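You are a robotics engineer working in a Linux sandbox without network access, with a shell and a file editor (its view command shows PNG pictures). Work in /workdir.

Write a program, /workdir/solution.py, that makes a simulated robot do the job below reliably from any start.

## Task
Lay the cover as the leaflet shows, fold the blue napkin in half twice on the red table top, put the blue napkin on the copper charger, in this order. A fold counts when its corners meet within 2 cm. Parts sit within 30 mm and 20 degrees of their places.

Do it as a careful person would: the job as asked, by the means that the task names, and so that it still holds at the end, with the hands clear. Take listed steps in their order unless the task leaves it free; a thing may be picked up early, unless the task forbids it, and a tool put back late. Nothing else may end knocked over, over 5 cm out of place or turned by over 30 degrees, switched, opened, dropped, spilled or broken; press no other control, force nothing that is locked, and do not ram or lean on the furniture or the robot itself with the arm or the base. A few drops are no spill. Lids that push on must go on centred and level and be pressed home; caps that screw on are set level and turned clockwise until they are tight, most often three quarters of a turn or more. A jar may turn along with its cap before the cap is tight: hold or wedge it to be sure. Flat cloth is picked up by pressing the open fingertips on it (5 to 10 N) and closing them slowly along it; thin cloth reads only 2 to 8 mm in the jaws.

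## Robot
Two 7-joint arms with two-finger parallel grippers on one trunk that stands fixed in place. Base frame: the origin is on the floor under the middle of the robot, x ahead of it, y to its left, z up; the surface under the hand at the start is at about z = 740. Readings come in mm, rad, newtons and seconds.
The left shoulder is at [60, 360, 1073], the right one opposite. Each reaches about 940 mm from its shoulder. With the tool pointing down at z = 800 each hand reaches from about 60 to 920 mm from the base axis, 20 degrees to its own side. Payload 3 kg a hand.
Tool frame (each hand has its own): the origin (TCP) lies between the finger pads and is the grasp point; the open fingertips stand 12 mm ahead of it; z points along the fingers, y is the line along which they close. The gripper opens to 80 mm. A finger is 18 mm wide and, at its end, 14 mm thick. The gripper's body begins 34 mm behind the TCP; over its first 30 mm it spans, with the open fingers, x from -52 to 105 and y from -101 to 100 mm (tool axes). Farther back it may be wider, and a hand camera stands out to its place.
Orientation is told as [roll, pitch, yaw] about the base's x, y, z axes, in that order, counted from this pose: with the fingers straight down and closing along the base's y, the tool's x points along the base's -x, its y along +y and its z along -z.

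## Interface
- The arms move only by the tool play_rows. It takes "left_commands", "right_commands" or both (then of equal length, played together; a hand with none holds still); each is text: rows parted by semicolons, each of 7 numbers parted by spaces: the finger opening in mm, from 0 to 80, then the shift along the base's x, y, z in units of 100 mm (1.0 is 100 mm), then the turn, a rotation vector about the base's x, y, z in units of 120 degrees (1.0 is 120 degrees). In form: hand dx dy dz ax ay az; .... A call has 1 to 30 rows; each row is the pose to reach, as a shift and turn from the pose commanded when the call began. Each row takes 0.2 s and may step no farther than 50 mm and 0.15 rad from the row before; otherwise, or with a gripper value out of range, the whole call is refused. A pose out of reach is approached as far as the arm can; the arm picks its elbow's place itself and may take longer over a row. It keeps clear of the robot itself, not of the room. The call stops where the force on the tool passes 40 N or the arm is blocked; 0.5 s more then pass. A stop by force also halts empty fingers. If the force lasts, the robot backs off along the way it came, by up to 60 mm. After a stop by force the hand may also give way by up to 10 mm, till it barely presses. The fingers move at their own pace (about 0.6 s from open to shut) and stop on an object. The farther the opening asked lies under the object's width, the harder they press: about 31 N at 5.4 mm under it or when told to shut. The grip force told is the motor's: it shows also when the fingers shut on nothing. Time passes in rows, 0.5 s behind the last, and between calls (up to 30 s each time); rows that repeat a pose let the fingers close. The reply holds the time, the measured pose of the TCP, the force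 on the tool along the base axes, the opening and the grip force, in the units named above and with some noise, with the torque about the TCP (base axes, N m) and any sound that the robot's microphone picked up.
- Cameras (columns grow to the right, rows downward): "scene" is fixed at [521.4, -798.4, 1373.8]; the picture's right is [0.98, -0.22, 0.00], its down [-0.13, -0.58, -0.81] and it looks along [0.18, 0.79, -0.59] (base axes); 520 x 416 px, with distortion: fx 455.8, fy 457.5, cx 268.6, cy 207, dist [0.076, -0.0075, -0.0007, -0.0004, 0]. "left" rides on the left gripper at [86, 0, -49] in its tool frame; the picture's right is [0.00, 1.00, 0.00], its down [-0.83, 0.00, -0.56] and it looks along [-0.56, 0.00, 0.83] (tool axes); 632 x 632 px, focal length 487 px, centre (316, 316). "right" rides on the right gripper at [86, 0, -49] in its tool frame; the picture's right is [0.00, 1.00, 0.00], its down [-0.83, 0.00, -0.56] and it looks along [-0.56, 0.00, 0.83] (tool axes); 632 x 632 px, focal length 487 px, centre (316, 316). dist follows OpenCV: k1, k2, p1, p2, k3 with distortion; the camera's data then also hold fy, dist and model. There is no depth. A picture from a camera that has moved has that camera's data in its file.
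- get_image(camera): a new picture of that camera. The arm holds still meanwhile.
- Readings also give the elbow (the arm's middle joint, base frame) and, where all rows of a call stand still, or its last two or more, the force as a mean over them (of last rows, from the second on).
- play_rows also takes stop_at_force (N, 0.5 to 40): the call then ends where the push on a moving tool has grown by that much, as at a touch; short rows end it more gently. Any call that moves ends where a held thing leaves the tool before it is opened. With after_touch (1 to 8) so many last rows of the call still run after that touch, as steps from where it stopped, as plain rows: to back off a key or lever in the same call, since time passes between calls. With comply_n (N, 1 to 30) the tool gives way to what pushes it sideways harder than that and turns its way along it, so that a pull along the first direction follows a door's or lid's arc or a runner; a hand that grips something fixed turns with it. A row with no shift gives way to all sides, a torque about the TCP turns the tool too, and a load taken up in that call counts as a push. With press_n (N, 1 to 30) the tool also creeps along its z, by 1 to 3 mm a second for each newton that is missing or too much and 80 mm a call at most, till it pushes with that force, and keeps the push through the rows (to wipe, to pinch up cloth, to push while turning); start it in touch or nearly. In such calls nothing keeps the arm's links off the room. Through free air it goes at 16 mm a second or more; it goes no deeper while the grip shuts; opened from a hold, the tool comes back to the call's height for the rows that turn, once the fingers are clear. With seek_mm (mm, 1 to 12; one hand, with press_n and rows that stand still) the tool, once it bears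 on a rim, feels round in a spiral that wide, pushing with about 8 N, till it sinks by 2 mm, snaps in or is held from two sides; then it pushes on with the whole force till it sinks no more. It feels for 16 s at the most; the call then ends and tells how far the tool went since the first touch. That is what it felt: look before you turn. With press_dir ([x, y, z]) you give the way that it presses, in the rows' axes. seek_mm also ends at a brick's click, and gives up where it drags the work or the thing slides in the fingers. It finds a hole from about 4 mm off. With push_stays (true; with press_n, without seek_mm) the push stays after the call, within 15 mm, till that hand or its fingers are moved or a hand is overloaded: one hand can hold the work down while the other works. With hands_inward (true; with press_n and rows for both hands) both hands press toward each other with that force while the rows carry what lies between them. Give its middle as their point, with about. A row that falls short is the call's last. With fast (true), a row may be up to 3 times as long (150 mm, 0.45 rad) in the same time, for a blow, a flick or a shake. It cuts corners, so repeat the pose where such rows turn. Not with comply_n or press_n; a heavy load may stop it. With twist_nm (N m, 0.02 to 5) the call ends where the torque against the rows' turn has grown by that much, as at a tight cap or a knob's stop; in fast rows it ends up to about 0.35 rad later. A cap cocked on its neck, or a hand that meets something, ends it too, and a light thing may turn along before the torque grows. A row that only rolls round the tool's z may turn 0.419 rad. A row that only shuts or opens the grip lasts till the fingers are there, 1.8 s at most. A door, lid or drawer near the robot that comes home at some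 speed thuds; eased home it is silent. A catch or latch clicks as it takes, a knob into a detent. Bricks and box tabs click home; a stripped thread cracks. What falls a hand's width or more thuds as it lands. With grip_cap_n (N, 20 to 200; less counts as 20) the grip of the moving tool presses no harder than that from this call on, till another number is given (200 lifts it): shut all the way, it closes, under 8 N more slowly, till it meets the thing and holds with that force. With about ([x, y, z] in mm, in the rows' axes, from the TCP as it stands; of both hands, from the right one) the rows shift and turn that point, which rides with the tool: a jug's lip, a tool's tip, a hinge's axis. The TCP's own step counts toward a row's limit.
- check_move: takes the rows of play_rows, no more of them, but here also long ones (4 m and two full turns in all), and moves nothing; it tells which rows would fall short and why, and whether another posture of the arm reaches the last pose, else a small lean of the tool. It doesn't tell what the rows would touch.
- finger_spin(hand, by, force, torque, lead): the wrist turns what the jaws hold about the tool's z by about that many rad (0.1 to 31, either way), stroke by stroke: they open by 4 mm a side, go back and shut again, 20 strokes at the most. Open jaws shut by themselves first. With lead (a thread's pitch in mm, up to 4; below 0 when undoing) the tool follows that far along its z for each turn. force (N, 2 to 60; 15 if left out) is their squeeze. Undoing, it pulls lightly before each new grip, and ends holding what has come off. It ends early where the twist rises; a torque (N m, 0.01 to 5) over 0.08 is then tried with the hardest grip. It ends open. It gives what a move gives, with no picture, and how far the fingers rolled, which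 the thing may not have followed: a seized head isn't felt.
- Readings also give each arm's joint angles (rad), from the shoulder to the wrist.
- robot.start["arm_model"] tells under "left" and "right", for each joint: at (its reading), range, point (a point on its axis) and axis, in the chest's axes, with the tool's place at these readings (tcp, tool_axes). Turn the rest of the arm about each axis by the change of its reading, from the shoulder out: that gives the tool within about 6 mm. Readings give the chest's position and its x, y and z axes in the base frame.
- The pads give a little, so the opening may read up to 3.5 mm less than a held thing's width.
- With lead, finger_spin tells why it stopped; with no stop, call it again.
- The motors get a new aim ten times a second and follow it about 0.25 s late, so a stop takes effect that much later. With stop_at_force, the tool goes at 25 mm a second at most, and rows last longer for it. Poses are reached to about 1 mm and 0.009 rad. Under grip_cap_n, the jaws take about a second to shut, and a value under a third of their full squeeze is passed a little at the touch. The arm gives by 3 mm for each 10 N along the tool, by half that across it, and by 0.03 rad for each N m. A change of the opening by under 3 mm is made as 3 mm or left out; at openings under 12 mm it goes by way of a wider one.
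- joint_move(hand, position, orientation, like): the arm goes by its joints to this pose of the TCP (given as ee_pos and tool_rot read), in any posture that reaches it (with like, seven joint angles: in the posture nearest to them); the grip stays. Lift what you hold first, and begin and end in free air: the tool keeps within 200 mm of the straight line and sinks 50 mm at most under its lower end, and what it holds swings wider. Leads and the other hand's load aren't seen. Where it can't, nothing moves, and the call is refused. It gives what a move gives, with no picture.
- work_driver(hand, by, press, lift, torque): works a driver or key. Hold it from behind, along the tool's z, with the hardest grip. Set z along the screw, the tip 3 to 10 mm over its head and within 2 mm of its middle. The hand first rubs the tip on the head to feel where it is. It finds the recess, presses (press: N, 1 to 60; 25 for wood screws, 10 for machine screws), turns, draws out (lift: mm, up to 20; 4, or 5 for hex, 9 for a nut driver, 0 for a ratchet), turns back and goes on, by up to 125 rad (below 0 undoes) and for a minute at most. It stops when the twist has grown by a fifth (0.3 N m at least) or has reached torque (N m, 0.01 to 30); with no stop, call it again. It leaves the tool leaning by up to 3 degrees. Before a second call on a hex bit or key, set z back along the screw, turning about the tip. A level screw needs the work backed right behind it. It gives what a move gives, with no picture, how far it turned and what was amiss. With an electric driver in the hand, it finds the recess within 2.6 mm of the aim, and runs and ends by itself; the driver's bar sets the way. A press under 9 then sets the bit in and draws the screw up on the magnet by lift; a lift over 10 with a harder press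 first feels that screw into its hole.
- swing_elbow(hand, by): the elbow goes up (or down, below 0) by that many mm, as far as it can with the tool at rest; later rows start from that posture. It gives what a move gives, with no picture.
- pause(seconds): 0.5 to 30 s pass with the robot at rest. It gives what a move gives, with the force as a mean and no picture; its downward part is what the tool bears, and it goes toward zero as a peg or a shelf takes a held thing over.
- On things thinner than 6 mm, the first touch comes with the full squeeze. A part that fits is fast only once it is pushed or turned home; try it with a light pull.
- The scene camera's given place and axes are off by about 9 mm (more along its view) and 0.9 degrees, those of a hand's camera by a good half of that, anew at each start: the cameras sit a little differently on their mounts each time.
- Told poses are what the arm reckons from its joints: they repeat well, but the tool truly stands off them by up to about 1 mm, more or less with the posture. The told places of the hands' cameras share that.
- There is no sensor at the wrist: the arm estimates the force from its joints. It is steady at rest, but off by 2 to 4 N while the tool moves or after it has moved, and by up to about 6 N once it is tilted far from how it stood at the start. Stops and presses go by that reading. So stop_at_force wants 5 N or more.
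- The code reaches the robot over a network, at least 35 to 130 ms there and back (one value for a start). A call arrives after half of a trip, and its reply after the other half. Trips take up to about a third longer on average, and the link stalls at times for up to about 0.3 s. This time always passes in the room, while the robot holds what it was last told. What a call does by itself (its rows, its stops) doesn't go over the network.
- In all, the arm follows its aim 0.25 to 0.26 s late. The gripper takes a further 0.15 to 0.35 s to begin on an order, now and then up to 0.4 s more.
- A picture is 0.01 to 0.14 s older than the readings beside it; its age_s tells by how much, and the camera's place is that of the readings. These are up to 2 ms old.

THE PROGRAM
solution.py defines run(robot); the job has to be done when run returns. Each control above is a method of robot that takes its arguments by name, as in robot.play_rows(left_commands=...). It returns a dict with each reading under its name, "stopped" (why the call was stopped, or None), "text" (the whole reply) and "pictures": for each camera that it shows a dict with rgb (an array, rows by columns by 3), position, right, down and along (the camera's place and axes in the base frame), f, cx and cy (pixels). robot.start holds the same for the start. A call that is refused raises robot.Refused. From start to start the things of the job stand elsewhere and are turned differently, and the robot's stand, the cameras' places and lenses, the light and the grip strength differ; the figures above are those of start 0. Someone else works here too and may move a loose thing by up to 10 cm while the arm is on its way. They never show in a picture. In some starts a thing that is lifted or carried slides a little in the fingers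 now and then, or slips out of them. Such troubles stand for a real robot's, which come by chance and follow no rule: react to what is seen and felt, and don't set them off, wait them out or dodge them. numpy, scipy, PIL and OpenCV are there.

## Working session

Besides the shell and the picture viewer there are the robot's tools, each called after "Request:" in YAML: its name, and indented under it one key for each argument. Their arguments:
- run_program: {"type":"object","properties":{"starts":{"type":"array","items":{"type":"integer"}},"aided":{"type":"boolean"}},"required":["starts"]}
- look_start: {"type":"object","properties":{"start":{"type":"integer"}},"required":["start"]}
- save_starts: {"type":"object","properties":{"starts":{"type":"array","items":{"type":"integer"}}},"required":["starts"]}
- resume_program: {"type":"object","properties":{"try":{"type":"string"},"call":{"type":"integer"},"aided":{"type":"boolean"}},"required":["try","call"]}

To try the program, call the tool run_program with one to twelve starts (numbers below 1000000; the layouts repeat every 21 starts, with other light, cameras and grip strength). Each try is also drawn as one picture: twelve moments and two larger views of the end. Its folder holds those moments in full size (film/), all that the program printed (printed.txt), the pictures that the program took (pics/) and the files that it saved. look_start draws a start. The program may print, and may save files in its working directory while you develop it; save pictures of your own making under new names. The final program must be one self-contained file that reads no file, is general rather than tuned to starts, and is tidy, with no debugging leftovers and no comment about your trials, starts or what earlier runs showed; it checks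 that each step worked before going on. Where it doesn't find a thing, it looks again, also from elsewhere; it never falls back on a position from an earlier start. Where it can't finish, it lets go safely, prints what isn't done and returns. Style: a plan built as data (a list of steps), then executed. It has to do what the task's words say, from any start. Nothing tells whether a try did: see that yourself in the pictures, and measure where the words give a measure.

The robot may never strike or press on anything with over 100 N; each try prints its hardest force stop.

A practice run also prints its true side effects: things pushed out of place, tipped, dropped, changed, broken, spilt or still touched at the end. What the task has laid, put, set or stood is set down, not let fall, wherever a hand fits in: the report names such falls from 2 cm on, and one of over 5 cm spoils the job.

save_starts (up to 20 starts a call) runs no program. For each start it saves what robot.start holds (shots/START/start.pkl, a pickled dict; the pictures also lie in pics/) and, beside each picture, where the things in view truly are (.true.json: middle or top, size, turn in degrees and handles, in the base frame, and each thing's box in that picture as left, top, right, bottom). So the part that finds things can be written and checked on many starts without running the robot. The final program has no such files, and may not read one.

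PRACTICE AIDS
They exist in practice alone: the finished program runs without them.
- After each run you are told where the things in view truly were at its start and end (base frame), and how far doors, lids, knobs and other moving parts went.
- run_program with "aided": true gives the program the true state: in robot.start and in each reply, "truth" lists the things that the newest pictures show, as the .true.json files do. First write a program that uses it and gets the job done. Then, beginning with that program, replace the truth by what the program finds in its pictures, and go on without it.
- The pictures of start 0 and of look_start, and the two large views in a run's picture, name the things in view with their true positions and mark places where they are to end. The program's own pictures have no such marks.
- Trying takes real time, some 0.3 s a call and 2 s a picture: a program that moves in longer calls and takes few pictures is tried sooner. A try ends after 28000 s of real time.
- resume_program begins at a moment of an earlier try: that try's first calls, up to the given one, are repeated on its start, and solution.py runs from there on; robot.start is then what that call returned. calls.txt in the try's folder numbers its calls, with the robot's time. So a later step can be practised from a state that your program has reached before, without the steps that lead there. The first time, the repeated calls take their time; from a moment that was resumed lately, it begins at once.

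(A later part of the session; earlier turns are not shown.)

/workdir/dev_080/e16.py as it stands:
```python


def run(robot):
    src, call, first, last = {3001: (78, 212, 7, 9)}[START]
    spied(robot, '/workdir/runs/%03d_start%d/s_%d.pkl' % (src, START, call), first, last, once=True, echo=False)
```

```bash
cd /workdir && cat dev/p7_cloth.py dev/p9_job.py dev/full.py dev/spy.py dev/e15.py dev/e16.py
```

```text
# ---------------------------------------------------------------- seeing the napkin
# From here on, points are in the table's frame: mm in from its near edge, mm left of the charger's middle.

NAPKIN = 333.0
HALF = NAPKIN / 2
CLOTH_Z = TABLE_Z + 3.0
Corner = namedtuple("Corner", "at inward angle legs shading")
# The box round an outline: its corners (near left, near right, far right, far left), how far the
# cloth falls short of each, and the share of the box that it fills.
Sheet = namedtuple("Sheet", "corners depth width turn missing fill")


def framed(points, turn):
    """Points in a frame that is turned by that many degrees."""
    return np.asarray(points) @ np.array([heading(turn), heading(turn + 90)]).T


class Shape:
    """The napkin's outline as one view shows it."""

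    def __init__(self, view, table, z=CLOTH_Z):
        self.table, self.chart = table, Chart(view, z)
        cloth, blueness = self.chart.mask(cloth_mask(view)), self.chart.draw(view.green + view.blue)
        if cloth.any():
            cloth &= blueness > 0.45 * np.percentile(blueness[cloth], 75)
        self.mask = morph(morph(cloth, cv2.MORPH_CLOSE, 5), cv2.MORPH_OPEN, 3)
        outlines = blobs(self.mask, 2500)
        if not outlines:
            raise Trouble("the napkin is not to be seen")
        self.area = cv2.contourArea(outlines[0])
        points = table.local(ndimage.gaussian_filter1d(self.chart.place(outlines[0]), 1.0, axis=0, mode="wrap"))
        if cv2.contourArea(points.astype(np.float32), oriented=True) > 0:
            points = points[::-1]
        closed = np.vstack([points, points[:1]])
        run = np.concatenate([[0], np.cumsum(np.linalg.norm(np.diff(closed, axis=0), axis=1))])
        # A point to the mm, clockwise from above; the real ones are not at the border of the view.
        self.outline = np.stack([np.interp(np.arange(0, run[-1], 1.0), run, c) for c in closed.T], axis=1)
        self.real = self.value(morph(self.chart.seen, cv2.MORPH_ERODE, 9), self.outline) > 0.5
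        self.middle = (self.outline.min(axis=0) + self.outline.max(axis=0)) / 2

    def value(self, image, points):
        return self.chart.value(image, self.table.base(points))

    def distance(self, point):
        return np.linalg.norm(self.outline - point, axis=1).min()

    def nearest(self, point):
        return int(np.linalg.norm(self.outline - point, axis=1).argmin())

    def inside(self, points, depth):
        """For each point, the nearest one that lies so far inside the outline, or as far as any does."""
        room = ndimage.distance_transform_edt(self.mask)
        inner = self.table.local(self.chart.points[room >= min(depth, room.max())])
        return [inner[np.linalg.norm(inner - point, axis=1).argmin()] for point in points]

    def is_smooth(self):
        """Whether no edge or sharp wrinkle shows well inside the outline."""
        slope = ndimage.gaussian_gradient_magnitude(np.log(self.chart.draw(self.chart.view.light) + 4), 1.2)
        return (slope[morph(self.mask, cv2.MORPH_ERODE, 37)] > 0.025).sum() < 300

    def leg(self, start, way):
        """The straight run of the outline that leaves a point: its length, a point on it, its direction."""
        best = None
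        for count in (16, 22, 30, 40, 55, 75):
            run = (start + way * np.arange(count)) % len(self.outline)
            points = self.outline[run[4:]]
            middle = points.mean(axis=0)
            along, across = np.linalg.svd(points - middle, full_matrices=False)[2]
            if not self.real[run].all() or np.abs((points - middle) @ across).max() > 1.3:
                break
            best = count, middle, along * np.sign(along @ (points[-1] - points[0]))
        return best

    def corners(self):
        """Points where two straight runs of the outline meet at roughly a right angle, clockwise."""
        ahead, behind = (np.roll(self.outline, k, axis=0) - self.outline for k in (-14, 14))
        sharp = (ahead * behind).sum(axis=1) / np.linalg.norm(ahead, axis=1) / np.linalg.norm(behind, axis=1)
        peaks = (sharp == ndimage.maximum_filter1d(sharp, 21, mode="wrap")) & (sharp > -0.62)
        light, found = np.log(self.chart.draw(self.chart.view.light) + 4), []
        for i in np.flatnonzero(peaks):
            legs = [self.leg(i, way) for way in (1, -1)]
            if not all(legs):
                continue
            (_, a, u), (_, b, v) = legs
            angle = wrap(bearing(u) - bearing(v))
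            if not 62 < angle < 115:
                continue
            at = a + u * np.linalg.solve(np.stack([u, -v], axis=1), b - a)[0]
            inside = np.array([at + s * u + t * v for s in range(4, 30, 2) for t in range(4, 34 - s, 2)])
            if length(at - self.outline[i]) < 6 and self.value(self.mask, inside).mean() > 0.9:
                found.append(Corner(at, bearing(u + v), angle, sorted(leg[0] for leg in legs),
                                    float(self.value(light, inside).std())))
        return found

    def hems(self):
        """Long straight runs of the outline that leave a corner: the corner, their other end, and the heading
        from them into the napkin."""
        for corner, way in itertools.product(self.corners(), (1, -1)):
            run = np.roll(self.outline, -self.nearest(corner.at), axis=0)[::way][:400] - corner.at
            straight = [k for k in range(200, len(run), 3) if np.abs(framed(run[:k], bearing(run[k]))[:, 1]).max() < 8]
            if straight and length(run[straight[-1]]) < NAPKIN + 15:
                end = run[straight[-1] - 6]
                yield corner, corner.at + end, bearing(end) - 90 * way

    def sheet(self):
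        turn = wrap(cv2.minAreaRect(self.outline.astype(np.float32))[2], 90)
        points, corners, missing = framed(self.outline, turn), [], []
        for signs in ((-1, 1), (-1, -1), (1, -1), (1, 1)):
            out = points * signs
            near = out[np.linalg.norm(out - out[out.sum(axis=1).argmax()], axis=1) < 45]
            corners.append(near.max(axis=0) * signs)
            missing.append(np.linalg.norm(near - near.max(axis=0), axis=1).min())
        corners = np.array(corners)
        depth, width = (corners[2:, 0] - corners[1::-1, 0]).mean(), (corners[::3, 1] - corners[1:3, 1]).mean()
        return Sheet(framed(corners, -turn), depth, width, turn, missing, self.area / max(depth * width, 1.0))

    def end_corner(self, expected, ahead, outward):
        """A corner near that point, of an end from which the napkin runs in one direction, with its side
        facing the other. The side is read where it lies on the table."""
        axes = np.array([heading(ahead), heading(outward)])
        points = (self.outline[self.real] - expected) @ axes.T
        points = points[(np.abs(points) < (80, 45)).all(axis=1)]
        if len(points) > 60:
            end = np.percentile(points[points[:, 1] > points[:, 1].max() - 40, 0], 8)
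            station = max(end + 17, 15 - expected[0]) if axes[0, 0] > 0.7 else end + 17
            flank = points[np.abs(points[:, 0] - station) < 12, 1]
            rim = points[np.abs(points[:, 1] - flank.max(initial=-math.inf) + 20) < 10, 0]
            if len(flank) > 15 and len(rim) > 15:
                return expected + np.array([np.percentile(rim, 25), np.percentile(flank, 75)]) @ axes
        raise Trouble("the napkin's corner is not where it should be")


def is_clean(corner):
    """Whether a corner lies flat and open enough to be pinched."""
    return corner.legs[0] >= 30 and corner.legs[1] >= 40 and abs(corner.angle - 90) < 17 and corner.shading < 0.07


def has_size(sheet, depth, width):
    """Whether the napkin lies as a whole rectangle of that size. Layers that miss each other make it larger."""
    return (abs(sheet.depth / depth - 1) < 0.05 and abs(sheet.width / width - 1) < 0.05
            and max(sheet.missing) < 17 and 0.92 < sheet.fill < 1.06)


def lies_open(sheet):
    """Whether the napkin can be lifted by its near edge. A wave or a turned far corner hangs itself out."""
    return (NAPKIN - 50 < sheet.depth < NAPKIN + 14 and abs(length(sheet.corners[0] - sheet.corners[1]) - NAPKIN) < 16
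            and max(sheet.missing[:2]) < 12 and 0.85 < sheet.fill < 1.15 and abs(sheet.turn) < 12)


# ---------------------------------------------------------------- the job

# Each action checks its own result. After a trouble, release frees the hands and the step is tried again;
# if what earlier steps did is undone, the plan goes back to the step named by redo.
Step = namedtuple("Step", "what action release attempts redo", defaults=[None])


def make_plan(place):
    cover, napkin, spread = Cover(place), Napkin(place), "spread the napkin"
    return [
        Step("look the table over", place.survey, cover.release, 3),
        *(Step("lay the " + name, functools.partial(cover.lay, name), cover.release, 4) for name in COVER),
        Step(spread, napkin.spread, napkin.release, 12),
        Step("check the cover before folding", cover.check, cover.release, 3),
        Step("fold the napkin in half", napkin.first_fold, napkin.release, 6, spread),
        Step("fold it in half again", napkin.second_fold, napkin.release, 6, spread),
        Step("turn its open side to the edge", napkin.turn_round, napkin.release, 4, spread),
        Step("put the napkin on the charger", napkin.serve, napkin.release, 5, spread),
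        Step("check the cover at the end", cover.check, cover.release, 3),
        Step("take the hands away", place.withdraw, cover.release, 3),
    ]


def attempt(what, action):
    """Runs an action; returns the trouble that it met, or None. Whatever that is, the hands still have to let go."""
    try:
        action()
    except Exception as trouble:
        print("%s: %s" % (what, trouble))
        return trouble
    return None


def execute(plan):
    """Returns the steps that are not done."""
    index, failures = 0, Counter()
    while index < len(plan):
        step = plan[index]
        trouble = attempt(step.what, step.action)
        if trouble is None:
            index += 1
            continue
        attempt("let go", step.release)
        failures[step.what] += 1
        if isinstance(trouble, Undone) and step.redo:
            index = [earlier.what for earlier in plan].index(step.redo)
        if failures[step.what] >= step.attempts:
            break
    return plan[index:]


def run(robot):
    place = Workplace(robot)
    undone = execute(make_plan(place))
    if undone:
        attempt("take the hands away", place.withdraw)
        print("Not done: " + "; ".join(step.what for step in undone[:-1] or undone))
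    else:
        print("The cover is laid, and the napkin lies folded on the charger.")


class Counting:
    def __init__(self, robot):
        self._r, self.n, self.start, self.Refused = robot, 0, robot.start, robot.Refused
    def __getattr__(self, name):
        f = getattr(self._r, name)
        def g(**k):
            self.n += 1
            return f(**k)
        return g
def dump(w, n, name):
    pickle.dump((vars(w.table) | {'spots': {k: tuple(s) for k, s in w.table.spots.items()}}, w.mounts, n.middle, n.hands.empty, n.open_side), open(name, 'wb'))
def load(w, n, name):
    d, w.mounts, n.middle, n.hands.empty, n.open_side = pickle.load(open(name, 'rb'))
    vars(w.table).update(d); w.table.spots = {k: Spot(*s) for k, s in w.table.spots.items()}
def spy_cover(w, c):
    def tr(name, t):
        a = w.table.spots[name]; way = c.carrying_way(name, t)
        print('  %.0f %s %s c%d %s->%s lift %d' % (w.arms.reply['clock'], name, t.hand, t.cost, I([*a.xy, a.yaw]), I([*t.goal.xy, t.goal.yaw]), way[0][2] - t.pick.pose[2]), flush=True)
    wrapm(c, 'transfer', before=tr)
    wrapm(c, 'pull', before=lambda name, t: print('  %.0f pull' % w.arms.reply['clock'], name, w.table.spots[name], I(t.start), I(t.end)))
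def spied(robot, state=None, first=0, last=None, once=False, echo=False):
    aided = 'truth' in robot.start
    robot = Counting(robot)
    w = Workplace(robot)
    plan = make_plan(w)
    n, c = plan[6].action.__self__, plan[7].action.__self__
    if state: load(w, n, state)
    spy(w, n, aided); spy_cover(w, c)
    log = []
    qf = open('q.txt', 'w')
    def traced(r, *a, **k):
        g = w.arms
        print(robot.n, '%.0f' % g.reply['clock'], *[(I(g.measured(h)), np.round(g.reply[h + '_joint angles'], 1).tolist()) for h in HANDS], (r or '')[:30], file=qf, flush=True)
    wrapm(w.arms, 'play', after=traced); wrapm(w.arms, 'swing_to', after=traced); wrapm(w.arms, 'raise_elbow', after=traced)
    def wrapped(i, step):
        def f():
            name = 's_%d.pkl' % robot.n
            dump(w, n, name)
            print('== %d %s  call %d T %.0f' % (i, step.what, robot.n, w.arms.reply['clock']), flush=True)
            try: step.action()
            except Exception as e:
                if not isinstance(e, Trouble): import traceback; traceback.print_exc(file=__import__('sys').stdout); log.append('EXC')
                log.append('%d@%.0f %s' % (i, w.arms.reply['clock'], str(e)[:70])); raise
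            if aided and i in (8, 9, 10, 11):
                t = truth_of(w)
                if t:
                    k = np.array(t['own_corners']); D = np.linalg.norm(k[:, None] - k, axis=2)
                    log.append('F%d %s' % (i - 7, I(np.sort(D, axis=1)[:, 1].max()) if i == 8 else I(D.max())))
        return step._replace(action=f)
    steps = [wrapped(i, s) for i, s in enumerate(plan)]
    if first: steps = [s._replace(action=(lambda s=s, done=[]: s.action() if done else done.append(1))) if i < first else s for i, s in enumerate(steps)]
    if once: steps = [s._replace(attempts=1) if i >= 6 else s for i, s in enumerate(steps)]
    import traceback, sys, io
    out = open('log.txt', 'w'); so = sys.stdout; sys.stdout = out
    try:
        undone = execute(steps[:last])
    except Exception:
        traceback.print_exc(file=out); undone = ['crash']; log.append(traceback.format_exc()[-400:])
    sys.stdout = so; out.close()
    if echo: print(open('log.txt').read()[-1750:])
    print('UNDONE' if undone else 'DONE', log)


import os, pickle
np.set_printoptions(precision=0, suppress=True, linewidth=200)
def truth_of(w, cams=('scene', 'left', 'right')):
    for cam in cams:
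        for t in w.arms.robot.get_image(camera=cam).get('truth', []):
            if t['name'] == 'blue napkin': return t
def nap(w, tag=''):
    t = truth_of(w)
    if t is None: return print('   ', tag, 'no truth')
    c = np.array(t['own_corners']); l = np.hstack([w.table.local(c[:, :2]), c[:, 2:] - 740])
    D = [[length(a - b) for a in c] for b in c]
    print('    T %.0f' % w.arms.reply['clock'], tag, np.rint(l).astype(int).tolist(), 'open', t['lies_open'], 'top', int(t['top_z'] - 740), 'sides', [int(D[i][i - 1]) for i in range(4)], 'max', int(np.max(D)), flush=True)
def wrapm(obj, name, before=None, after=None):
    f = getattr(obj, name)
    def g(*a, **k):
        if before: before(*a, **k)
        r = f(*a, **k)
        if after: after(r, *a, **k)
        return r
    setattr(obj, name, g)
def I(a): return np.rint(np.asarray(a, float)).astype(int).tolist()
def spy(w, n, aided=True):
    g = w.arms
    def stop(s, paths, *a, **o):
        if s and 'stop_at_force' not in o:
            print('   STOP', g.reply['clock'], s, [l[:160] for l in g.reply['text'].split('\n') if 'reach' in l or 'clear' in l or 'short' in l], {h: (I(g.measured(h)), I(p[-1]), I(g.reply[h + '_elbow'])) for h, p in paths.items()}, flush=True)
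    wrapm(g, 'play', after=stop)
    wrapm(g, 'can_play', after=lambda r, p: print('   can', r, [I(g.reply[h + '_elbow']) for h in HANDS], flush=True))
    T = (lambda tag: nap(w, tag)) if aided else (lambda tag: None)
    def looked(sh, *a, **k):
        s = sh.sheet(); print('  look %.0f' % g.reply['clock'], I(s.corners), 'size %.0f %.0f turn %.0f miss %s fill %.2f' % (*s[1:4], I(s[4]), s[5]), flush=True); T('')
    wrapm(n, 'look', after=looked)
    wrapm(n, 'corners_near', after=lambda r, h, *a: print('  corners', h, [(I(c.at), int(c.inward), int(c.angle), c.legs, round(c.shading, 2)) for c in r], flush=True))
    wrapm(n.hands, 'pinch', after=lambda r, h, *a: print('  pinch', h, r, I([*a[0].at, a[0].yaw]), g.width(h), n.hands.empty[h], flush=True))
    wrapm(n.hands, 'tauten', after=lambda r: (print('  taut %.0f' % r, I(n.hands.points())), T('')))
    def sc(c, t): print('  scoop', I(c)); T('before')
    wrapm(n.hands, 'scoop', before=sc, after=lambda r, c, t: print('   widths', [g.width(h) for h in HANDS], flush=True))
    wrapm(n.hands, 'let_go', before=lambda *a: (print('  let go', I(n.hands.points()), [g.width(h) for h in HANDS]), T('held')))
    wrapm(n.hands, 'open_wide', before=lambda *a: (print('  open', I(n.hands.points()), [g.width(h) for h in HANDS], [I(g.aim[h][3:]) for h in HANDS]), T('held')))
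    for way in ('take_hem', 'take_corners', 'take_ends'): wrapm(n, way, after=lambda r, s, way=way: print('  ' + way, r, 'area %.2f' % (s.area / NAPKIN ** 2), flush=True))
    wrapm(n, 'free_corners', after=lambda *a: T('free'))
    nc = Shape.end_corner
    def near(self, e, *a):
        r = nc(self, e, *a); print('    end', I(r), 'expected', I(e), flush=True); return r
    Shape.end_corner = near
LAID = {13: '015_start13', 15: '015_start15', 17: '015_start17'}
START = int(os.getcwd().split('start')[-1]) if 'start' in os.getcwd() else 0
RUN = int(os.getcwd().split('/')[-1].split('_')[0]) if os.getcwd().split('/')[-1][:1].isdigit() else 0
def resumed(robot, fresh=False):
    w = Workplace(robot)
    d, w.mounts = pickle.load(open('/workdir/runs/%s/laid.pkl' % LAID[START], 'rb'))
    vars(w.table).update(d); w.table.spots = {n: Spot(*s) for n, s in w.table.spots.items()}
    w.table.cloth[:] = False
    if fresh: w.find_edge(); print('edge', w.table.edge, w.table.ahead, w.table.charger)
    else: w.table.edge, w.table.ahead = 450 - w.table.charger[0], 0.0
    n = Napkin(w); spy(w, n)
    return w, n


def run(robot):
    spied(robot, once=True)


def run(robot):
    src, call, first, last = {3001: (80, 264, 6, 7)}[START]
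    spied(robot, '/workdir/runs/%03d_start%d/s_%d.pkl' % (src, START, call), first, last, once=False, echo=False)
```

```bash
cd /workdir && sed -n 1,290p dev/p8_napkin.py
```

```text
# ---------------------------------------------------------------- two hands at the cloth

LANE = 226.0            # the napkin is worked on left of this line, clear of the cover
SCOOP_LEAN = 30.0
FIRM = 1.15             # the jaws read at least this much on a pinch that will hold
# Pinches of a hem: opening, distance from the hem, distance from the other edge.
PINCHES = ((30, 24, 14), (40, 30, 20), (30, 24, 18), (36, 28, 14))
Hold = namedtuple("Hold", "at yaw")


class Undone(Trouble):
    """The napkin does not lie as the step before left it."""


def abreast(middle, gap, across=90.0):
    """Points for the left and the right hand on a line of that heading."""
    return np.asarray(middle, float) + np.outer((0.5, -0.5), gap * heading(across))


def splay_for(points):
    """Hands that are close together tilt outward by this much, to keep the wrists apart."""
    gap = length(points[0] - points[1])
    return np.interp(gap, (95, 125), (20, 16)) if 10 < gap < HALF + 10 else 0.0


class Hands:
    """Ways to move, take and let go of cloth. Poses are told by where the shut fingertips are."""

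    def __init__(self, place):
        self.place, self.arms, self.table = place, place.arms, place.table
        self.empty = {}

    def tip(self, hand, at, z, yaw, lean=0.0, opening=0.0, splay=0.0):
        """With an opening, it is the lower finger whose tip is there. The hand tilts toward its camera by the
        splay, and otherwise only near the end of its reach."""
        poses = []
        for pitch in sorted([-splay, *range(-24, 31, 2)], key=lambda pitch: abs(pitch + splay)):
            p = unwound(hand, pose(self.table.base(at), z, yaw + self.table.ahead, pitch, SIDE[hand] * lean))
            p[:3] += tool_axes(p) @ (0.0, SIDE[hand] * opening / 2, -TIP)
            poses.append(p)
        return min(poses, key=lambda p: max(stretch(hand, p), ARM_REACH - 2))

    def pair(self, points, z, lean=0.0, opening=0.0, wider=0.0):
        """Both hands on the line through two points, cameras outward; with a lean they point ahead of it."""
        across, splay = bearing(points[0] - points[1]), splay_for(points) + wider
        return {hand: self.tip(hand, at, z, across + turn, lean, opening, splay)
                for hand, at, turn in zip(HANDS, points, (180, 0))}

    def where(self, hand):
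        return self.table.local(carried(np.array([0.0, 0.0, TIP]), self.arms.aim[hand])[:2])

    def points(self):
        return np.array([self.where(hand) for hand in HANDS])

    def shifted(self, shift, dz, hands=HANDS):
        move = np.array([*(self.table.base(shift) - self.table.base((0, 0))), dz, 0, 0, 0])
        return {hand: self.arms.aim[hand] + move for hand in hands}

    def go(self, *goals, step=30.0, opening=None, **options):
        paths = self.arms.paths(*goals, step=step)
        stopped = self.arms.play(paths, None if opening is None else dict.fromkeys(paths, opening), **options)
        if stopped:
            raise Trouble("the hands did not get there (%s)" % stopped)

    def stay(self, hands, openings, **options):
        self.arms.play({hand: [self.arms.aim[hand]] * len(openings) for hand in hands},
                       dict.fromkeys(hands, openings), **options)

    def gather(self, points, z, opening):
        """Brings the empty hands side by side over two points."""
        goal = self.pair(points, z)
        if not all(self.arms.arrived(hand, goal[hand], 100.0) for hand in HANDS):
            wide = abreast(points.mean(axis=0) + (0, 40), max(length(points[0] - points[1]) + 80, 320),
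                           bearing(points[0] - points[1]))
            self.rise(TRAVEL_Z)
            self.go({hand: within_reach(hand, p) for hand, p in self.pair(wide, max(z, TRAVEL_Z)).items()},
                    step=45.0, opening=opening)
        self.go(goal, opening=opening)

    def zero(self):
        """Notes what the jaws read when they shut on nothing."""
        if not self.empty:
            self.stay(HANDS, [0.0] * 3)
            self.empty = {hand: self.arms.width(hand) for hand in HANDS}

    def holds(self, hand, thickness=0.55):
        return self.arms.opening[hand] == 0 and self.arms.width(hand) > self.empty.get(hand, 0.5) + thickness

    def check_hold(self, hands=HANDS):
        for hand in hands:
            if not self.holds(hand):
                raise Trouble("the napkin is not in the %s hand" % hand)

    def carry(self, *goals, step=25.0):
        self.go(*goals, step=step)
        self.check_hold(goals[-1])

    def drag(self, start, *goals):
        """Presses shut fingertips on the cloth and draws it along."""
        self.go(start, step=20.0, opening=0.0)
        self.stay(start, [0.0] * 3, press_n=6.0)
        self.go(*({h: at_height(p, self.arms.aim[h][2]) for h, p in goal.items()} for goal in goals),
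                step=10.0, press_n=6.0)
        self.go(self.shifted((0, 0), 50, start))

    def on_cloth(self, hand, hold):
        return self.tip(hand, hold.at, TABLE_Z + 5 + self.table.charger_height(self.table.base(hold.at)), hold.yaw)

    def first_hold(self, hand, holds, swings=(0, -20, 20, -40, 40, -60, 60)):
        """The first of these holds that the hand can take, turned as little as may be; or None."""
        heights = self.table.heights(8.0, cloth_height=0.0)
        for hold, swing in itertools.product(holds, swings):
            hold = Hold(hold.at, hold.yaw + swing)
            p = self.on_cloth(hand, hold)
            if hold.at[0] > 26 and reachable(hand, p) and hand_fits(heights, p, 40.0):
                return hold
        return None

    def take(self, hand, hold):
        if not (hold and any(self.pinch(hand, hold, opening) for opening in (32, 44))):
            raise Trouble("the %s hand did not get hold of the napkin" % hand)

    def pinch(self, hand, hold, opening):
        """Gathers the cloth between two fingertips and lifts it a little; returns whether it came firmly."""
        p = self.on_cloth(hand, hold)
        self.place.go(hand, *self.place.way_to(hand, raised(p, 45)), opening=opening)
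        self.arms.move(hand, p, step=20.0)
        self.stay([hand], [opening] * 4, press_n=7.0)
        self.stay([hand], [*np.arange(opening - 10, 10, -10), 0.0], press_n=7.0)
        if self.holds(hand, FIRM):
            self.arms.move(hand, raised(p, 45))
            if self.holds(hand, FIRM):
                return True
            self.arms.move(hand, raised(p, 4), step=15.0)
        self.stay([hand], [opening + 10] * 3)
        self.arms.move(hand, raised(p, 45))
        return False

    def tauten(self):
        """Moves the hands apart till the held edge pulls at them, and eases it again; returns their distance."""
        points = self.points()
        across = heading(bearing(points[0] - points[1]))

        def widen(mm):
            self.arms.play({hand: [self.shifted(SIDE[hand] * mm / 2 * across, 0)[hand]] * 3 for hand in HANDS})
            self.check_hold()
            return (self.arms.force("right") - self.arms.force("left"))[:2] @ across / 2

        widen(-10)
        slack = widen(4)
        while length(np.subtract(*self.points())) < 1.42 * NAPKIN:
            if widen(4) > slack + 3.5:
                widen(-6)
                return length(np.subtract(*self.points()))
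        raise Trouble("the napkin's edge does not come taut")

    def scoop(self, points, thickest):
        """Takes an end that overhangs the table by its faces, at two points of its rim:
        the lower fingers rise under it and stay there."""
        if points[:, 0].max() > -8:
            raise Trouble("the napkin's end does not stand out over the table's edge")
        splay = min(splay_for(points), 14.5)

        def stance(inward, up, opening=80.0):
            return {hand: self.tip(hand, (min(end + inward, -clearance + 2 * (up > 0)), side), TABLE_Z + up,
                                   -90 * SIDE[hand], SCOOP_LEAN, opening, splay)
                    for hand, (end, side) in zip(HANDS, points)}

        for clearance in (4.0, 6.5, 9.0):
            self.go(stance(-2, 35), opening=80.0)
            way = [stance(*at) for at in ((-4, -10), (-2, -26), (6, -26), (6, -12), (8, -2), (40, 8))]
            if not self.arms.play(self.arms.paths(*way, step=8.0), stop_at_force=15.0):
                break
            self.go(self.shifted((-25, 0), -5))
        else:
            raise Trouble("the fingers do not get under the napkin's end")
        openings = [*np.arange(74.0, 11, -6), 0.0]
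        closing = [stance(40, 8, max(opening, 4.0)) for opening in openings]
        self.arms.play({hand: [goal[hand] for goal in closing] for hand in HANDS}, dict.fromkeys(HANDS, openings))
        self.check_hold()
        if any(self.holds(hand, thickest) for hand in HANDS):
            raise Undone("the napkin's end is bent over in the fingers")

    def rise(self, z, hands=HANDS, step=45.0):
        """Goes up to that height, and inward where the reach ends."""
        here = self.arms.aim
        goal = {hand: within_reach(hand, at_height(here[hand], max(here[hand][2], z))) for hand in hands}
        self.arms.play(self.arms.paths(goal, step=step))

    def let_go(self, away, hands=HANDS):
        """Opens and leaves in that direction, which lays the held end flat."""
        self.stay(hands, [22.0] * 2)
        self.arms.play(self.arms.paths(self.shifted(30 * heading(away), 25, hands), step=12.0))
        self.rise(TRAVEL_Z, hands, step=15.0)

    def open_wide(self, away):
        """Opens, so that the held end falls flat in that direction, makes room for it, and rises."""
        self.go(self.shifted((0, 0), 0), opening=20.0)
        self.go(self.shifted((0, 0), 4), opening=64.0)
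        self.arms.play(self.arms.paths(self.shifted(12 * heading(away), 2), step=6.0))
        self.rise(TRAVEL_Z, step=12.0)

    def put_down(self):
        """Lays whatever cloth is held on the free part of the table, and takes the hands off it."""
        holders = [hand for hand in HANDS if self.holds(hand)]
        if holders:
            gap = length(np.subtract(*self.points())) if len(holders) == 2 else 0.0
            height = np.clip(max(self.arms.aim[hand][2] for hand in holders), 950 if gap else 1090, 1100)
            self.rise(height, holders, step=25.0)
            with contextlib.suppress(Trouble):
                self.place.rest(*(hand for hand in HANDS if hand not in holders))
            for depth, z in ((40, height), (90, 890), (230, 780)):
                goal = self.pair(abreast((depth, LANE + max(gap / 2 + 30, 130)), max(gap, 1.0)), z)
                self.arms.play(self.arms.paths({hand: goal[hand] for hand in holders}, step=25.0))
            self.let_go(0, holders)
        self.rise(TRAVEL_Z)


# ---------------------------------------------------------------- spreading, folding and serving the napkin

OVERHANG = 18.0         # so far an end stands out over the table's edge to be taken by its faces
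# A hanging end brushes the table sideways, so that it trails: way to the left, its height if it hung free, lean.
TOUCHING_DOWN = ((-45, 13, 0), (0, 1, 4), (40, -8, 8), (80, -28, 11), (120, -56, 12), (108, -73, 0))
# The fingertips' way onto the charger: ahead of and left of its middle, height over its well, lean.
SERVING = ((-30, 100, 190, 24), (88, 3, 190, 32), (88, 3, 148, 32), (48, 3, 130, 32),
           (-7, 3, 80, 30), (-42, 3, 35, 27), (-54, 3, 19, 24))


class Napkin:
    def __init__(self, place):
        self.place, self.arms, self.table = place, place.arms, place.table
        self.hands = Hands(place)
        self.middle = np.array([130.0, LANE + HALF])
        self.area, self.stalls = 0.0, 0     # of its outline, and how often in a row spreading has not enlarged it
        self.open_side = None       # the way in which four loose edges of the folded napkin face

    def release(self):
        self.hands.put_down()
        self.place.withdraw()

    def shape(self, hand, z=CLOTH_Z):
        return Shape(self.place.view(hand), self.table, z)

    def look(self, hand="left", z=CLOTH_Z):
        """The whole napkin, looked for all over the table if it is not where it was."""
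        elsewhere = sorted((self.table.local(self.table.from_charger(*point)) for point in SEARCH),
                           key=lambda at: length(at - self.middle))
        for at in [self.middle, *elsewhere]:
            for distance in (500, 540, 600):
                view = self.place.look_at(self.table.base(at + (45, 0)), distance, hand, pitches=(22, 12, 0, -12))
                try:
                    shape = view and Shape(view, self.table, z)
                except Trouble:
                    break
                if shape:
                    at = self.middle = shape.middle
                    if shape.real.all():
                        self.table.note_cloth(shape.outline)
                        return shape
        raise Trouble("the napkin is not to be seen")

    def expect(self, depth, width, hand="left", z=CLOTH_Z):
        shape = self.look(hand, z)
        sheet = shape.sheet()
        if not has_size(sheet, depth, width):
            raise Undone("the napkin measures %.0f by %.0f mm, not %.0f by %.0f" % (sheet.depth, sheet.width, depth, width))
        if depth == width and not shape.is_smooth():
            raise Undone("the napkin's top layers do not lie flat")
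        return sheet

    def expect_open(self):
        sheet = self.look().sheet()
        if not lies_open(sheet):
            raise Undone("the napkin does not lie open")
        return sheet

    def corners_near(self, hand, at, yaw):
        """A close view's corners, the one nearest that point first."""
        target = with_z(self.table.base(at), CLOTH_Z)
        views = (unwound(hand, viewpoint(target, 230, yaw + self.table.ahead, pitch)) for pitch in (10, 0, -12, -22))
        p = next((p for p in views if reachable(hand, p)), None)
        if p is None:
            return []
        self.place.go(hand, *self.place.way_to(hand, p), opening=80.0)
        return sorted(self.shape(hand).corners(), key=lambda corner: length(corner.at - at))

    def take_corner(self, hand, corner):
        """Pinches up the hem that runs from a corner toward the other hand's corner."""
```

```bash
cd /workdir && sed -n 291,560p dev/p8_napkin.py
```

```text
        for opening, from_hem, from_side in PINCHES:
            seen = self.corners_near(hand, corner.at, corner.inward + 30 * SIDE[hand])
            if not seen or length(seen[0].at - corner.at) > 65:
                break
            corner = seen[0]
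            hem, side = corner.inward + 45 * SIDE[hand], corner.inward - 45 * SIDE[hand]
            hold = self.hands.first_hold(hand, [Hold(corner.at + from_hem * heading(side) + from_side * heading(hem), hem)])
            if hold and self.hands.pinch(hand, hold, opening):
                return
        raise Trouble("the %s hand did not get the napkin's corner" % hand)

    def draw_out(self, corner, other):
        """Pulls a corner that peeps from the heap into the open, away from the other one."""
        outward = bearing(0.7 * heading(bearing(corner.at - other.at)) - heading(corner.inward))
        start, end = corner.at + 13 * heading(corner.inward), corner.at + 95 * heading(outward)
        p = self.hands.tip("left", start, TABLE_Z + 4, corner.inward)
        self.place.travel("left", raised(p, 45), 0.0)
        self.hands.drag({"left": p}, {"left": self.hands.tip("left", end, TABLE_Z, outward + 180)})
        return Corner(end + 12 * heading(outward), outward + 180, *corner[2:])

    def take_corners(self, shape):
        """Takes a heap by two corners that show side by side; returns whether there were such."""
        corners = self.corners_near("left", shape.middle + (60, -50), 200)
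        second = min(filter(is_clean, corners), key=lambda c: c.shading, default=None)
        first = second and min((c for c in corners if c is not second and 10 < wrap(c.inward - second.inward) < 135),
                               key=lambda c: length(c.at - second.at), default=None)
        if first is None:
            return False
        self.take_corner("left", first if is_clean(first) else self.draw_out(first, second))
        self.hands.carry({"left": self.hands.tip("left", second.at + (65, 215), TABLE_Z + 48, 250)})
        self.take_corner("right", second)
        return True

    def take_hem(self, shape):
        """Takes the napkin by the longest stretch of hem that lies open; returns whether there was one."""
        options = []
        for corner, end, inward in shape.hems():
            ends = sorted([corner.at, end], key=lambda at: -at @ heading(75))
            holds = []
            for hand, near, far in zip(HANDS, ends, ends[::-1]):
                along = bearing(far - near)
                holds.append(self.hands.first_hold(hand, [Hold(near + 28 * heading(inward) + way * heading(along), along)
                                                          for way in (18, 40, 70, 100)]))
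            if all(holds) and length(holds[0].at - holds[1].at) > 180:
                options.append((length(holds[0].at - holds[1].at) - 0.1 * sum(ends)[0] - 300 * corner.shading, holds))
        if options:
            self.place.rest("right")
            for hand, hold in zip(HANDS, max(options, key=lambda option: option[0])[1]):
                self.hands.take(hand, hold)
        return bool(options)

    def take_ends(self, shape):
        """Takes the napkin by a corner, or else by what sticks out most, and lays it out behind that hand.
        The other hand takes a neighbouring corner if one shows, or else the side of its tail."""
        hands, tail, head = self.hands, np.array([40.0, LANE + 40]), np.array([300.0, LANE + 390])
        points = [c.at for c in sorted(shape.corners(), key=lambda c: c.shading)]
        points += sorted(shape.outline[::25], key=lambda at: -length(at - shape.middle))
        holds = [Hold(at, bearing(at - point)) for at, point in zip(shape.inside(points, 26), points)]
        self.place.rest("right")
        hands.take("left", hands.first_hold("left", holds, (0, 180, -40, 40, 140, 220)))
        behind = bearing(tail - head)
        hands.rise(1150, ["left"], step=25.0)
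        hands.carry(*({"left": hands.tip("left", at, z, behind)} for at, z in ((tail, 1150), (head, TABLE_Z + 48))))
        view = self.place.vantage("right", with_z(self.table.base(tail + (70, 70)), TABLE_Z), 380, 40, (22, 12, 0))
        self.place.go("right", *self.place.way_to("right", view), opening=80.0)
        shape = self.shape("right")
        reach = np.linalg.norm(shape.outline - head, axis=1)
        points = [c.at for c in sorted(shape.corners(), key=lambda c: c.shading) if abs(length(c.at - head) - 280) < 45]
        points += sorted(shape.outline[reach > 210][::5], key=lambda at: abs(length(at - head) - reach.max() + 70))
        hands.take("right", hands.first_hold("right", [Hold(at, behind + 180) for at in shape.inside(points, 26)]))

    def spread(self):
        """Hangs the napkin from two points and draws it up over the table's edge, which smooths it.
        If they were not two corners side by side, it lies flatter for the next attempt."""
        hands = self.hands
        hands.zero()
        shape = self.look()
        self.area, self.stalls = shape.area, 0 if shape.area > 1.05 * self.area else self.stalls + 1
        if self.stalls % 3 == 2 or not (self.take_hem(shape) or self.take_corners(shape)):
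            self.take_ends(shape)
        gap = length(np.subtract(*hands.points()))

        def stance(depth, z, lean=0.0):
            return hands.pair(abreast((depth, LANE + max(HALF, gap / 2 + 30)), gap), z, lean)

        hands.carry(hands.shifted((0, 0), 100), stance(100, 1065))
        gap = hands.tauten() - 14
        hands.carry(stance(-40, 1065), stance(-40, 890), stance(20, 820), stance(160, 808))
        hands.carry(stance(287, 808, 28), stance(305, 779, 28), step=18.0)
        hands.let_go(0)
        self.middle = np.array([10 + HALF, LANE + HALF])
        self.expect_open()

    def near_corners(self, expected):
        """A close look at the near end's corners, from over them."""
        self.hands.gather(abreast(expected.mean(axis=0) + (5, 0), length(expected[0] - expected[1]) - 30),
                          TABLE_Z + 130, 80.0)
        return np.array([self.shape(hand).end_corner(at, 0, 90 * SIDE[hand]) for hand, at in zip(HANDS, expected)])

    def drag_out(self, sheet):
        """Draws the open napkin's near end over the table's edge; returns its corners.
        A corner that droops looks shorter than it is."""
        corners, hands = sheet.corners[:2], self.hands
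        for _ in range(3):
            shifts = np.outer(np.where(np.abs(corners[:, 0] + OVERHANG) < 6, 0.0, -OVERHANG - corners[:, 0]), (1, 0))
            start = corners + np.outer((-22, 22), heading(90 + sheet.turn)) + 48 * heading(sheet.turn)
            hands.gather(start, TABLE_Z + 50, 0.0)
            hands.drag(hands.pair(start, TABLE_Z + 5), hands.pair(start + shifts, TABLE_Z))
            corners = self.near_corners(corners + shifts)
            if (np.abs(corners[:, 0] + OVERHANG) < 10).all():
                return corners
        raise Trouble("the napkin's end does not follow the fingers")

    def push_out(self, sheet):
        """Pushes the twice folded napkin's near side over the table's edge; returns its corners."""
        hands, corners = self.hands, sheet.corners[:2]
        behind, side = sheet.corners[2:].mean(axis=0)
        stop = sheet.depth - OVERHANG
        for _ in range(3):
            p = hands.tip("left", (behind + 24, side), TABLE_Z + 1, 0)
            self.place.travel("left", raised(p, 50), 80.0)
            hands.go({"left": p}, step=15.0)
            hands.go({"left": hands.tip("left", (stop, side), TABLE_Z + 1, 0)}, step=5.0)
            hands.go(hands.shifted((12, 0), 0, ["left"]), hands.shifted((12, 0), 90, ["left"]))
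            corners = self.near_corners(corners * (0, 1) - (OVERHANG, 0))
            short = corners[:, 0].max() + OVERHANG
            if short < 4:
                break
            behind, stop = stop + 5, max(stop - short, HALF - 36)
        return corners

    def lift_end(self, corners, insets, thickest, *rise):
        """Takes an overhanging end near its corners and lifts it; returns how far it reaches into each hand."""
        hands = self.hands
        hands.scoop(corners - np.outer(np.multiply(insets, (1, -1)), (0, 1)), thickest)
        line = hands.points() * (0, 1)
        hands.carry(*(hands.pair(line + (depth, 0), height, lean) for depth, height, lean in rise), step=20.0)
        for hand in HANDS:
            self.arms.raise_elbow(hand)
        return np.maximum(-corners[:, 0], OVERHANG - 3)

    def free_corners(self, end, ahead, across, width):
        """The corners of the end that lies on the table while the hands hold up the other."""
        shapes, free = [self.shape(hand) for hand in HANDS], []
        for order, at, outward in zip((shapes, shapes[::-1]), abreast(end, width, across), (across, across + 180)):
            for shape in order:
                with contextlib.suppress(Trouble):
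                    corner = shape.end_corner(at, ahead, outward)
                    if shape.distance(corner) < 12 and shape.real[np.linalg.norm(shape.outline - corner, axis=1) < 25].all():
                        free.append(corner)
                        break
        if len(free) < 2 or abs(length(free[0] - free[1]) - width) > 22:
            raise Trouble("the napkin's free end does not lie flat")
        return np.array(free)

    def fold_over(self, free, ahead, gap, landing, path, aside):
        """Lays the held end on the free one, each hand its own way short of it.
        The path tells distances from there, heights and leans."""
        hands, forward = self.hands, heading(ahead)
        goal = free + np.outer(landing, forward)
        across = bearing(goal[0] - goal[1])
        way, end = np.sign(wrap(across - ahead)), goal.mean(axis=0) + aside * heading(across)
        hands.carry(*(hands.pair(abreast(end + distance * forward, gap, across), TABLE_Z + up, way * lean)
                      for distance, up, lean in path), step=12.0)
        self.middle = free.mean(axis=0) + HALF / 2 * forward

    def first_fold(self):
        """Lifts the napkin by one edge, lays its lower half crosswise, with one side over the table's edge,
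        and the upper half back on it. The upper half lies a little askew, as the second fold will draw it back."""
        hands, lane = self.hands, max(LANE + 30, self.table.local((0, 90))[1])
        depth, high = HALF - 13, TABLE_Z + NAPKIN + 8
        held = self.lift_end(self.drag_out(self.expect_open()), (28, 28), 2.7, (15, 790, 20), (25, 860, 6), (80, high, 0))
        gap, hang = hands.tauten(), NAPKIN - held.mean()
        hands.carry(*(hands.pair(abreast((depth, lane + left), gap, across), high)
                      for left, across in ((80, 60), (30, 30), (-45, 0))))
        hands.carry(*(hands.pair(abreast((depth, lane + left), gap, 0), TABLE_Z + hang + up, -lean)
                      for left, up, lean in TOUCHING_DOWN), step=15.0)
        free = self.free_corners((depth, lane), 90, 0, NAPKIN)
        self.fold_over(free, 90, gap, held + (4, -2), ((153, hang - 143, 15), (158, hang - 184, 15), (0, 19, 28)), 2)
        hands.let_go(-90)
        self.expect(NAPKIN, HALF)

    def second_fold(self):
        """Draws the napkin toward the table's edge by its near end, and lays that end on the far one."""
        hands, insets = self.hands, (25, 17)
        sheet = self.expect(NAPKIN, HALF)
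        corners = self.near_corners(sheet.corners[:2])
        if corners[:, 0].max() > -13:
            corners = self.drag_out(sheet)
        held = self.lift_end(corners, insets, 3.4, (5, 790, 20), (5, 850, 6), (-20, 915, 0))
        line, back, far = hands.points() * (0, 1), -20.0, HALF + 14
        for _ in range(3):
            hands.carry(hands.pair(line + (30, 0), 905, 15), step=15.0)
            free = self.free_corners((far + 10, line[:, 1].mean()), 180, 90, HALF)
            if free[:, 0].mean() < far + 8:
                break
            back -= free[:, 0].mean() - far
            hands.carry(hands.pair(line + (back, 0), 915, 0), step=15.0)
        gap = length(line[0] - line[1])
        self.fold_over(free, 180, gap, held + 11, ((110, 135, 5), (40, 75, 12), (0, 19, 15)),
                       insets[1] + 1 + (gap - length(free[0] - free[1])) / 2)
        hands.open_wide(0)
        self.open_side = -90.0
        self.expect(HALF, HALF)

    def turn_round(self):
        """Turns the folded napkin till its open side faces the table's edge, in two stages to spare the wrists."""
        for _ in range(5):
            sheet = self.expect(HALF, HALF)
            self.open_side += wrap(sheet.turn - self.open_side, 90)
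            remaining = wrap(180 - self.open_side)
            if abs(remaining) < 9:
                return
            self.turn_by(sheet, np.clip(remaining, -56, 56))
        raise Trouble("the folded napkin does not turn with the fingers")

    def turn_by(self, sheet, turn):
        """Shuts the napkin in between the four open fingers, and turns it with them."""
        hands, middle = self.hands, sheet.corners.mean(axis=0)
        across = 90 - turn / 2 + wrap(sheet.turn - 90 + turn / 2, 90)
        span = np.ptp(sheet.corners @ heading(across))
        goal = np.array([HALF / 2 + 30, max(LANE + 108, self.table.local((0, 170))[1])])

        def cage(share, room, z):
            line = across + share * (turn + 4 * np.sign(turn))
            points = abreast(middle + share * (goal - middle), span + 16 + 2 * room, line)
            points += abreast((0, 0), 30, line + 90 * np.sign(turn))
            return {hand: hands.tip(hand, at, z, line + half) for hand, at, half in zip(HANDS, points, (180, 0))}

        hands.gather(abreast(middle, span + 45, across), TABLE_Z + 70, 80.0)
        hands.go(cage(0, 13, TABLE_Z + 40), cage(0, 13, TABLE_Z + 9), step=12.0)
        hands.go(cage(0, 13, TABLE_Z + 1), step=2.0)
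        self.open_side, self.middle = self.open_side + turn / 2, goal
        hands.go(*(cage(share, 2, TABLE_Z + 1) for share in np.linspace(0, 1, 28)), step=8.0)
        self.open_side += turn / 2
        hands.go(cage(1, 12, TABLE_Z + 1), cage(1, 12, TABLE_Z + 90), step=15.0)
        hands.go(hands.pair(abreast(goal, 300), TRAVEL_Z), step=45.0)

    def serve(self):
        """Takes all four layers by the open side, and draws the napkin into the middle of the charger."""
        self.place.withdraw()
        self.place.review()
        hands, insets, middle = self.hands, (24, 17), self.table.local(self.table.charger)
        self.lift_end(self.push_out(self.expect(HALF, HALF)), insets, 7.0, (15, 790, 20), (25, 860, 6), (80, 935, 0))
        gap = length(np.subtract(*hands.points()))

        def way(turn, wider):
            return [hands.pair(abreast(middle + ahead * heading(turn) + (0, aside), gap, 90 + turn),
                               CHARGER_WELL_Z + up, lean, wider=wider * (up > 100)) for ahead, aside, up, lean in SERVING]

        ways = [way(turn, wider) for turn, wider in ((-5, 4), (-11, 4), (0, 6), (-17, 6), (-8, 0))]
        for goals in ways:
            if self.arms.can_play(self.arms.paths(*goals)) and not self.arms.play(self.arms.paths(*goals[:2], step=20.0)):
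                break
        else:
            raise Trouble("the arms find no way to the charger")
        hands.check_hold()
        hands.carry(*goals[2:], step=12.0)
        hands.open_wide(180)
        self.middle = middle
        if length(self.expect(HALF, HALF, "right", CHARGER_WELL_Z + 6).corners.mean(axis=0) - middle) > 25:
            raise Undone("the napkin does not lie in the middle of the charger")
```

```bash
cd /workdir && cat dev/p2_view.py; cat tmp/ed.py tmp/ns.py; cat mk.sh; ls runs | tail -30
```

```text
# ---------------------------------------------------------------- pictures

CHARGER_RADIUS, CHARGER_RIM_Z, CHARGER_WELL_Z = 150.0, 754.5, 745.0
NO_MOUNT_ERROR = np.zeros(6)


class View:
    """A hand camera's picture, with the correction found for that camera's mount."""

    def __init__(self, picture, mount=NO_MOUNT_ERROR):
        self.told_at = np.array(picture["position"], float)
        told = np.array([picture["right"], picture["down"], picture["along"]], float).T
        self.told_axes = Rotation.from_matrix(told).as_matrix()
        self.f, self.centre = picture["f"], np.array([picture["cx"], picture["cy"]]) - 0.5
        self.rgb = cv2.GaussianBlur(picture["rgb"].astype(np.float32), (0, 0), 0.8)
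        red, green, blue = np.moveaxis(self.rgb + 4.0, 2, 0)
        self.green = np.log(green / red)        # the table is far below 0, white is 0
        self.blue = np.log(blue / green)        # gold is below 0, blue things above
        self.light = self.rgb.mean(axis=2)
        self.shape = self.light.shape
        self.remount(mount)

    def remount(self, mount):
        self.at = self.told_at + self.told_axes @ mount[:3]
        self.axes = self.told_axes @ Rotation.from_rotvec(mount[3:], degrees=True).as_matrix()
        return self

    def project(self, points):
        local = (np.asarray(points, float) - self.at) @ self.axes
        return self.centre + self.f * local[..., :2] / np.maximum(local[..., 2:], 1.0)

    def rays(self, pixels):
        flat = (np.asarray(pixels, float) - self.centre) / self.f
        return np.concatenate([flat, np.ones_like(flat[..., :1])], axis=-1) @ self.axes.T

    def ground(self, pixels, z):
        """Where these pixels' rays meet the level plane at that height."""
        rays = self.rays(pixels)
        return self.at[:2] + rays[..., :2] * (z - self.at[2]) / np.minimum(rays[..., 2:], -0.02)

    def clear(self, pixels, margin=4):
        """Whether pixels lie in the picture and off the two corners that the open fingers fill."""
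        height, width = self.shape
        u, v = pixels[..., 0], pixels[..., 1]
        inside = (u >= margin) & (u < width - margin) & (v >= margin) & (v < height - margin)
        return inside & ((v < 0.70 * height) | (np.abs(u - width / 2) < 0.23 * width))

    def sample(self, image, pixels):
        return ndimage.map_coordinates(image, [pixels[..., 1], pixels[..., 0]], order=1, mode="nearest")

    def off_table(self):
        return (self.green > -0.26) | (self.blue < -0.14) | (self.blue > 0.12)

    def copper(self):
        return (self.blue < -0.17) & (self.green > -0.55) & (self.green < 0.0)


def with_z(xy, z):
    xy = np.asarray(xy, float)
    return np.concatenate([xy, np.full_like(xy[..., :1], z)], axis=-1)


def circle(centre, radius, count=24):
    angles = np.linspace(0, 2 * math.pi, count, endpoint=False)
    return np.asarray(centre)[:2] + radius * np.stack([np.cos(angles), np.sin(angles)], axis=1)


def blobs(mask, least):
    """Outlines of a mask's connected parts of at least that many pixels, the largest first."""
    outlines, _ = cv2.findContours(mask.astype(np.uint8), cv2.RETR_EXTERNAL, cv2.CHAIN_APPROX_NONE)
    outlines = [o[:, 0] for o in outlines if cv2.contourArea(o) >= least]
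    return sorted(outlines, key=cv2.contourArea, reverse=True)


def morph(mask, operation, size):
    kernel = cv2.getStructuringElement(cv2.MORPH_ELLIPSE, (size, size))
    return cv2.morphologyEx(mask.astype(np.uint8), operation, kernel) > 0


def find_charger(view):
    """The charger's middle and pixels on its rim, or None."""
    for outline in blobs(morph(view.copper(), cv2.MORPH_OPEN, 5), 8000)[:2]:
        points = view.ground(outline[view.clear(outline)], CHARGER_RIM_Z)
        if len(points) < 200:
            continue
        inside = view.ground(outline.mean(axis=0), CHARGER_RIM_Z)
        fit = optimize.least_squares(lambda c: np.linalg.norm(points - c, axis=1) - CHARGER_RADIUS,
                                     inside, loss="cauchy", f_scale=4.0)
        rim = rim_pixels(view, fit.x)
        if len(rim) >= 50 and np.median(np.abs(fit.fun)) < 6.0:
            return fit.x, rim
    return None


def rim_pixels(view, centre):
    """Sub-pixel points where the copper gives way to the table, sought along radii."""
    radii = np.arange(CHARGER_RADIUS - 14, CHARGER_RADIUS + 18, 0.25)
    spokes = view.project(with_z(np.stack([circle(centre, r, 180) for r in radii], axis=1), CHARGER_RIM_Z))
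    spokes = spokes[view.clear(spokes).all(axis=1)]
    greens, found = view.rgb[..., 1], []
    metal = view.off_table() & (greens > np.median(greens[~view.off_table()]))      # the rim's shadow is darker
    for spoke, green, covered in zip(spokes, view.sample(greens, spokes), view.sample(metal.astype(float), spokes)):
        if covered[:8].min() < 0.5 or covered[-24:].max() > 0.5:
            continue
        last = np.flatnonzero(covered > 0.5)[-1]
        near = np.arange(max(last - 12, 1), last + 12)
        found.append(spoke[near[np.argmax(green[near - 1] - green[near + 1])]])
    return np.array(found).reshape(-1, 2)


def fit_mount(sightings, centre):
    """The mount error that makes several views of the rim agree; also the rim's middle and misfit."""
    prior = np.array([5.0, 5.0, 5.0, 0.5, 0.5, 0.5])

    def misfit(x):
        errors = [np.linalg.norm(view.remount(x[:6]).ground(rim, CHARGER_RIM_Z) - x[6:], axis=1) - CHARGER_RADIUS
                  for view, rim in sightings]
        return np.concatenate(errors + [2.0 * x[:6] / prior])

    fit = optimize.least_squares(misfit, np.concatenate([NO_MOUNT_ERROR, centre]), loss="soft_l1", f_scale=1.0)
    return fit.x[:6], fit.x[6:], float(np.median(np.abs(fit.fun[:-6])))


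class Chart:
    """A view redrawn from straight above on a level plane, a pixel to the mm: rows x, columns y."""

    def __init__(self, view, z, low=None, high=None):
        if low is None:
            height, width = view.shape
            seen = view.ground([[0, 0], [width, 0], [0, height], [width, height]], z)
            low = np.maximum(seen.min(axis=0), (330, -800))
            high = np.minimum(seen.max(axis=0), (1060, 800))
        self.view, self.z, self.origin = view, z, np.floor(low)
        size = np.maximum(np.ceil(high) - self.origin, 80).astype(int)
        self.points = self.origin + np.moveaxis(np.indices(size), 0, 2)
        self.pixels = view.project(with_z(self.points, z)).astype(np.float32)
        steep = np.linalg.norm(self.points - view.at[:2], axis=2) < 1.9 * (view.at[2] - z)
        self.seen = view.clear(self.pixels) & steep

    def draw(self, image):
        return cv2.remap(image.astype(np.float32), self.pixels, None, cv2.INTER_LINEAR,
                         borderMode=cv2.BORDER_REPLICATE)

    def mask(self, mask):
        return (self.draw(mask) > 0.5) & self.seen

    def place(self, outline):
        """Base coordinates of an outline's (column, row) points."""
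        return self.origin + np.asarray(outline, float)[..., ::-1]

    def value(self, image, xy):
        where = np.moveaxis(np.asarray(xy, float) - self.origin, -1, 0)
        return ndimage.map_coordinates(np.asarray(image, np.float32), where, order=1, mode="constant")

def sub(f,a,b):
    f='/workdir/dev/'+f
    s=open(f).read(); assert s.count(a)==1,(f,a,s.count(a)); open(f,'w').write(s.replace(a,b))
def between(f,a,b,new):
    f='/workdir/dev/'+f
    s=open(f).read(); i=s.index(a); j=s.index(b,i+1) if b else len(s); open(f,'w').write(s[:i]+new+s[j:])
import json,pickle,glob,sys,numpy as np
from PIL import Image
exec(''.join(open('/workdir/dev/'+f).read() for f in 'p1_motion.py p2_view.py p3_parts.py p4_table.py p5_cell.py p6_cover.py p7_cloth.py p8_napkin.py p9_job.py'.split()))
np.set_printoptions(precision=1, suppress=True, linewidth=200)
def state(run,name=None):
    name=name or sorted(glob.glob('/workdir/runs/%s/s_*.pkl'%run),key=lambda f:int(f.split('_')[-1][:-4]))[-1].split('/')[-1]
    d,mounts,*rest=pickle.load(open('/workdir/runs/%s/%s'%(run,name),'rb'))
    t=Table(); vars(t).update(d); t.spots={k:Spot(*s) for k,s in t.spots.items()}
    return t,mounts
def pic(run,name,mounts=None):
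    f='/workdir/runs/%s/pics/%s'%(run,name)
    j=json.load(open(f+'.json')); j['rgb']=np.array(Image.open(f+'.png'))[...,:3]
    return View(j,mounts[name.split('_')[1]] if mounts else NO_MOUNT_ERROR)
#!/bin/sh
cd /workdir/dev && cat "$@" > ../solution.py && python3 -m py_compile ../solution.py && wc -l ../solution.py
078_start3004
078_start3005
078_start3006
078_start3008
078_start3009
079_start3001
080_start3001
080_start3006
080_start3010
080_start3017
080_start3018
080_start3020
081_start3001
082_start3001
083_start3001
083_start3002
083_start3003
083_start3010
083_start3017
083_start3020
084_start3010
084_start4001
084_start4002
084_start4003
084_start4004
084_start4005
084_start4006
084_start4007
084_start4008
084_start4009
```

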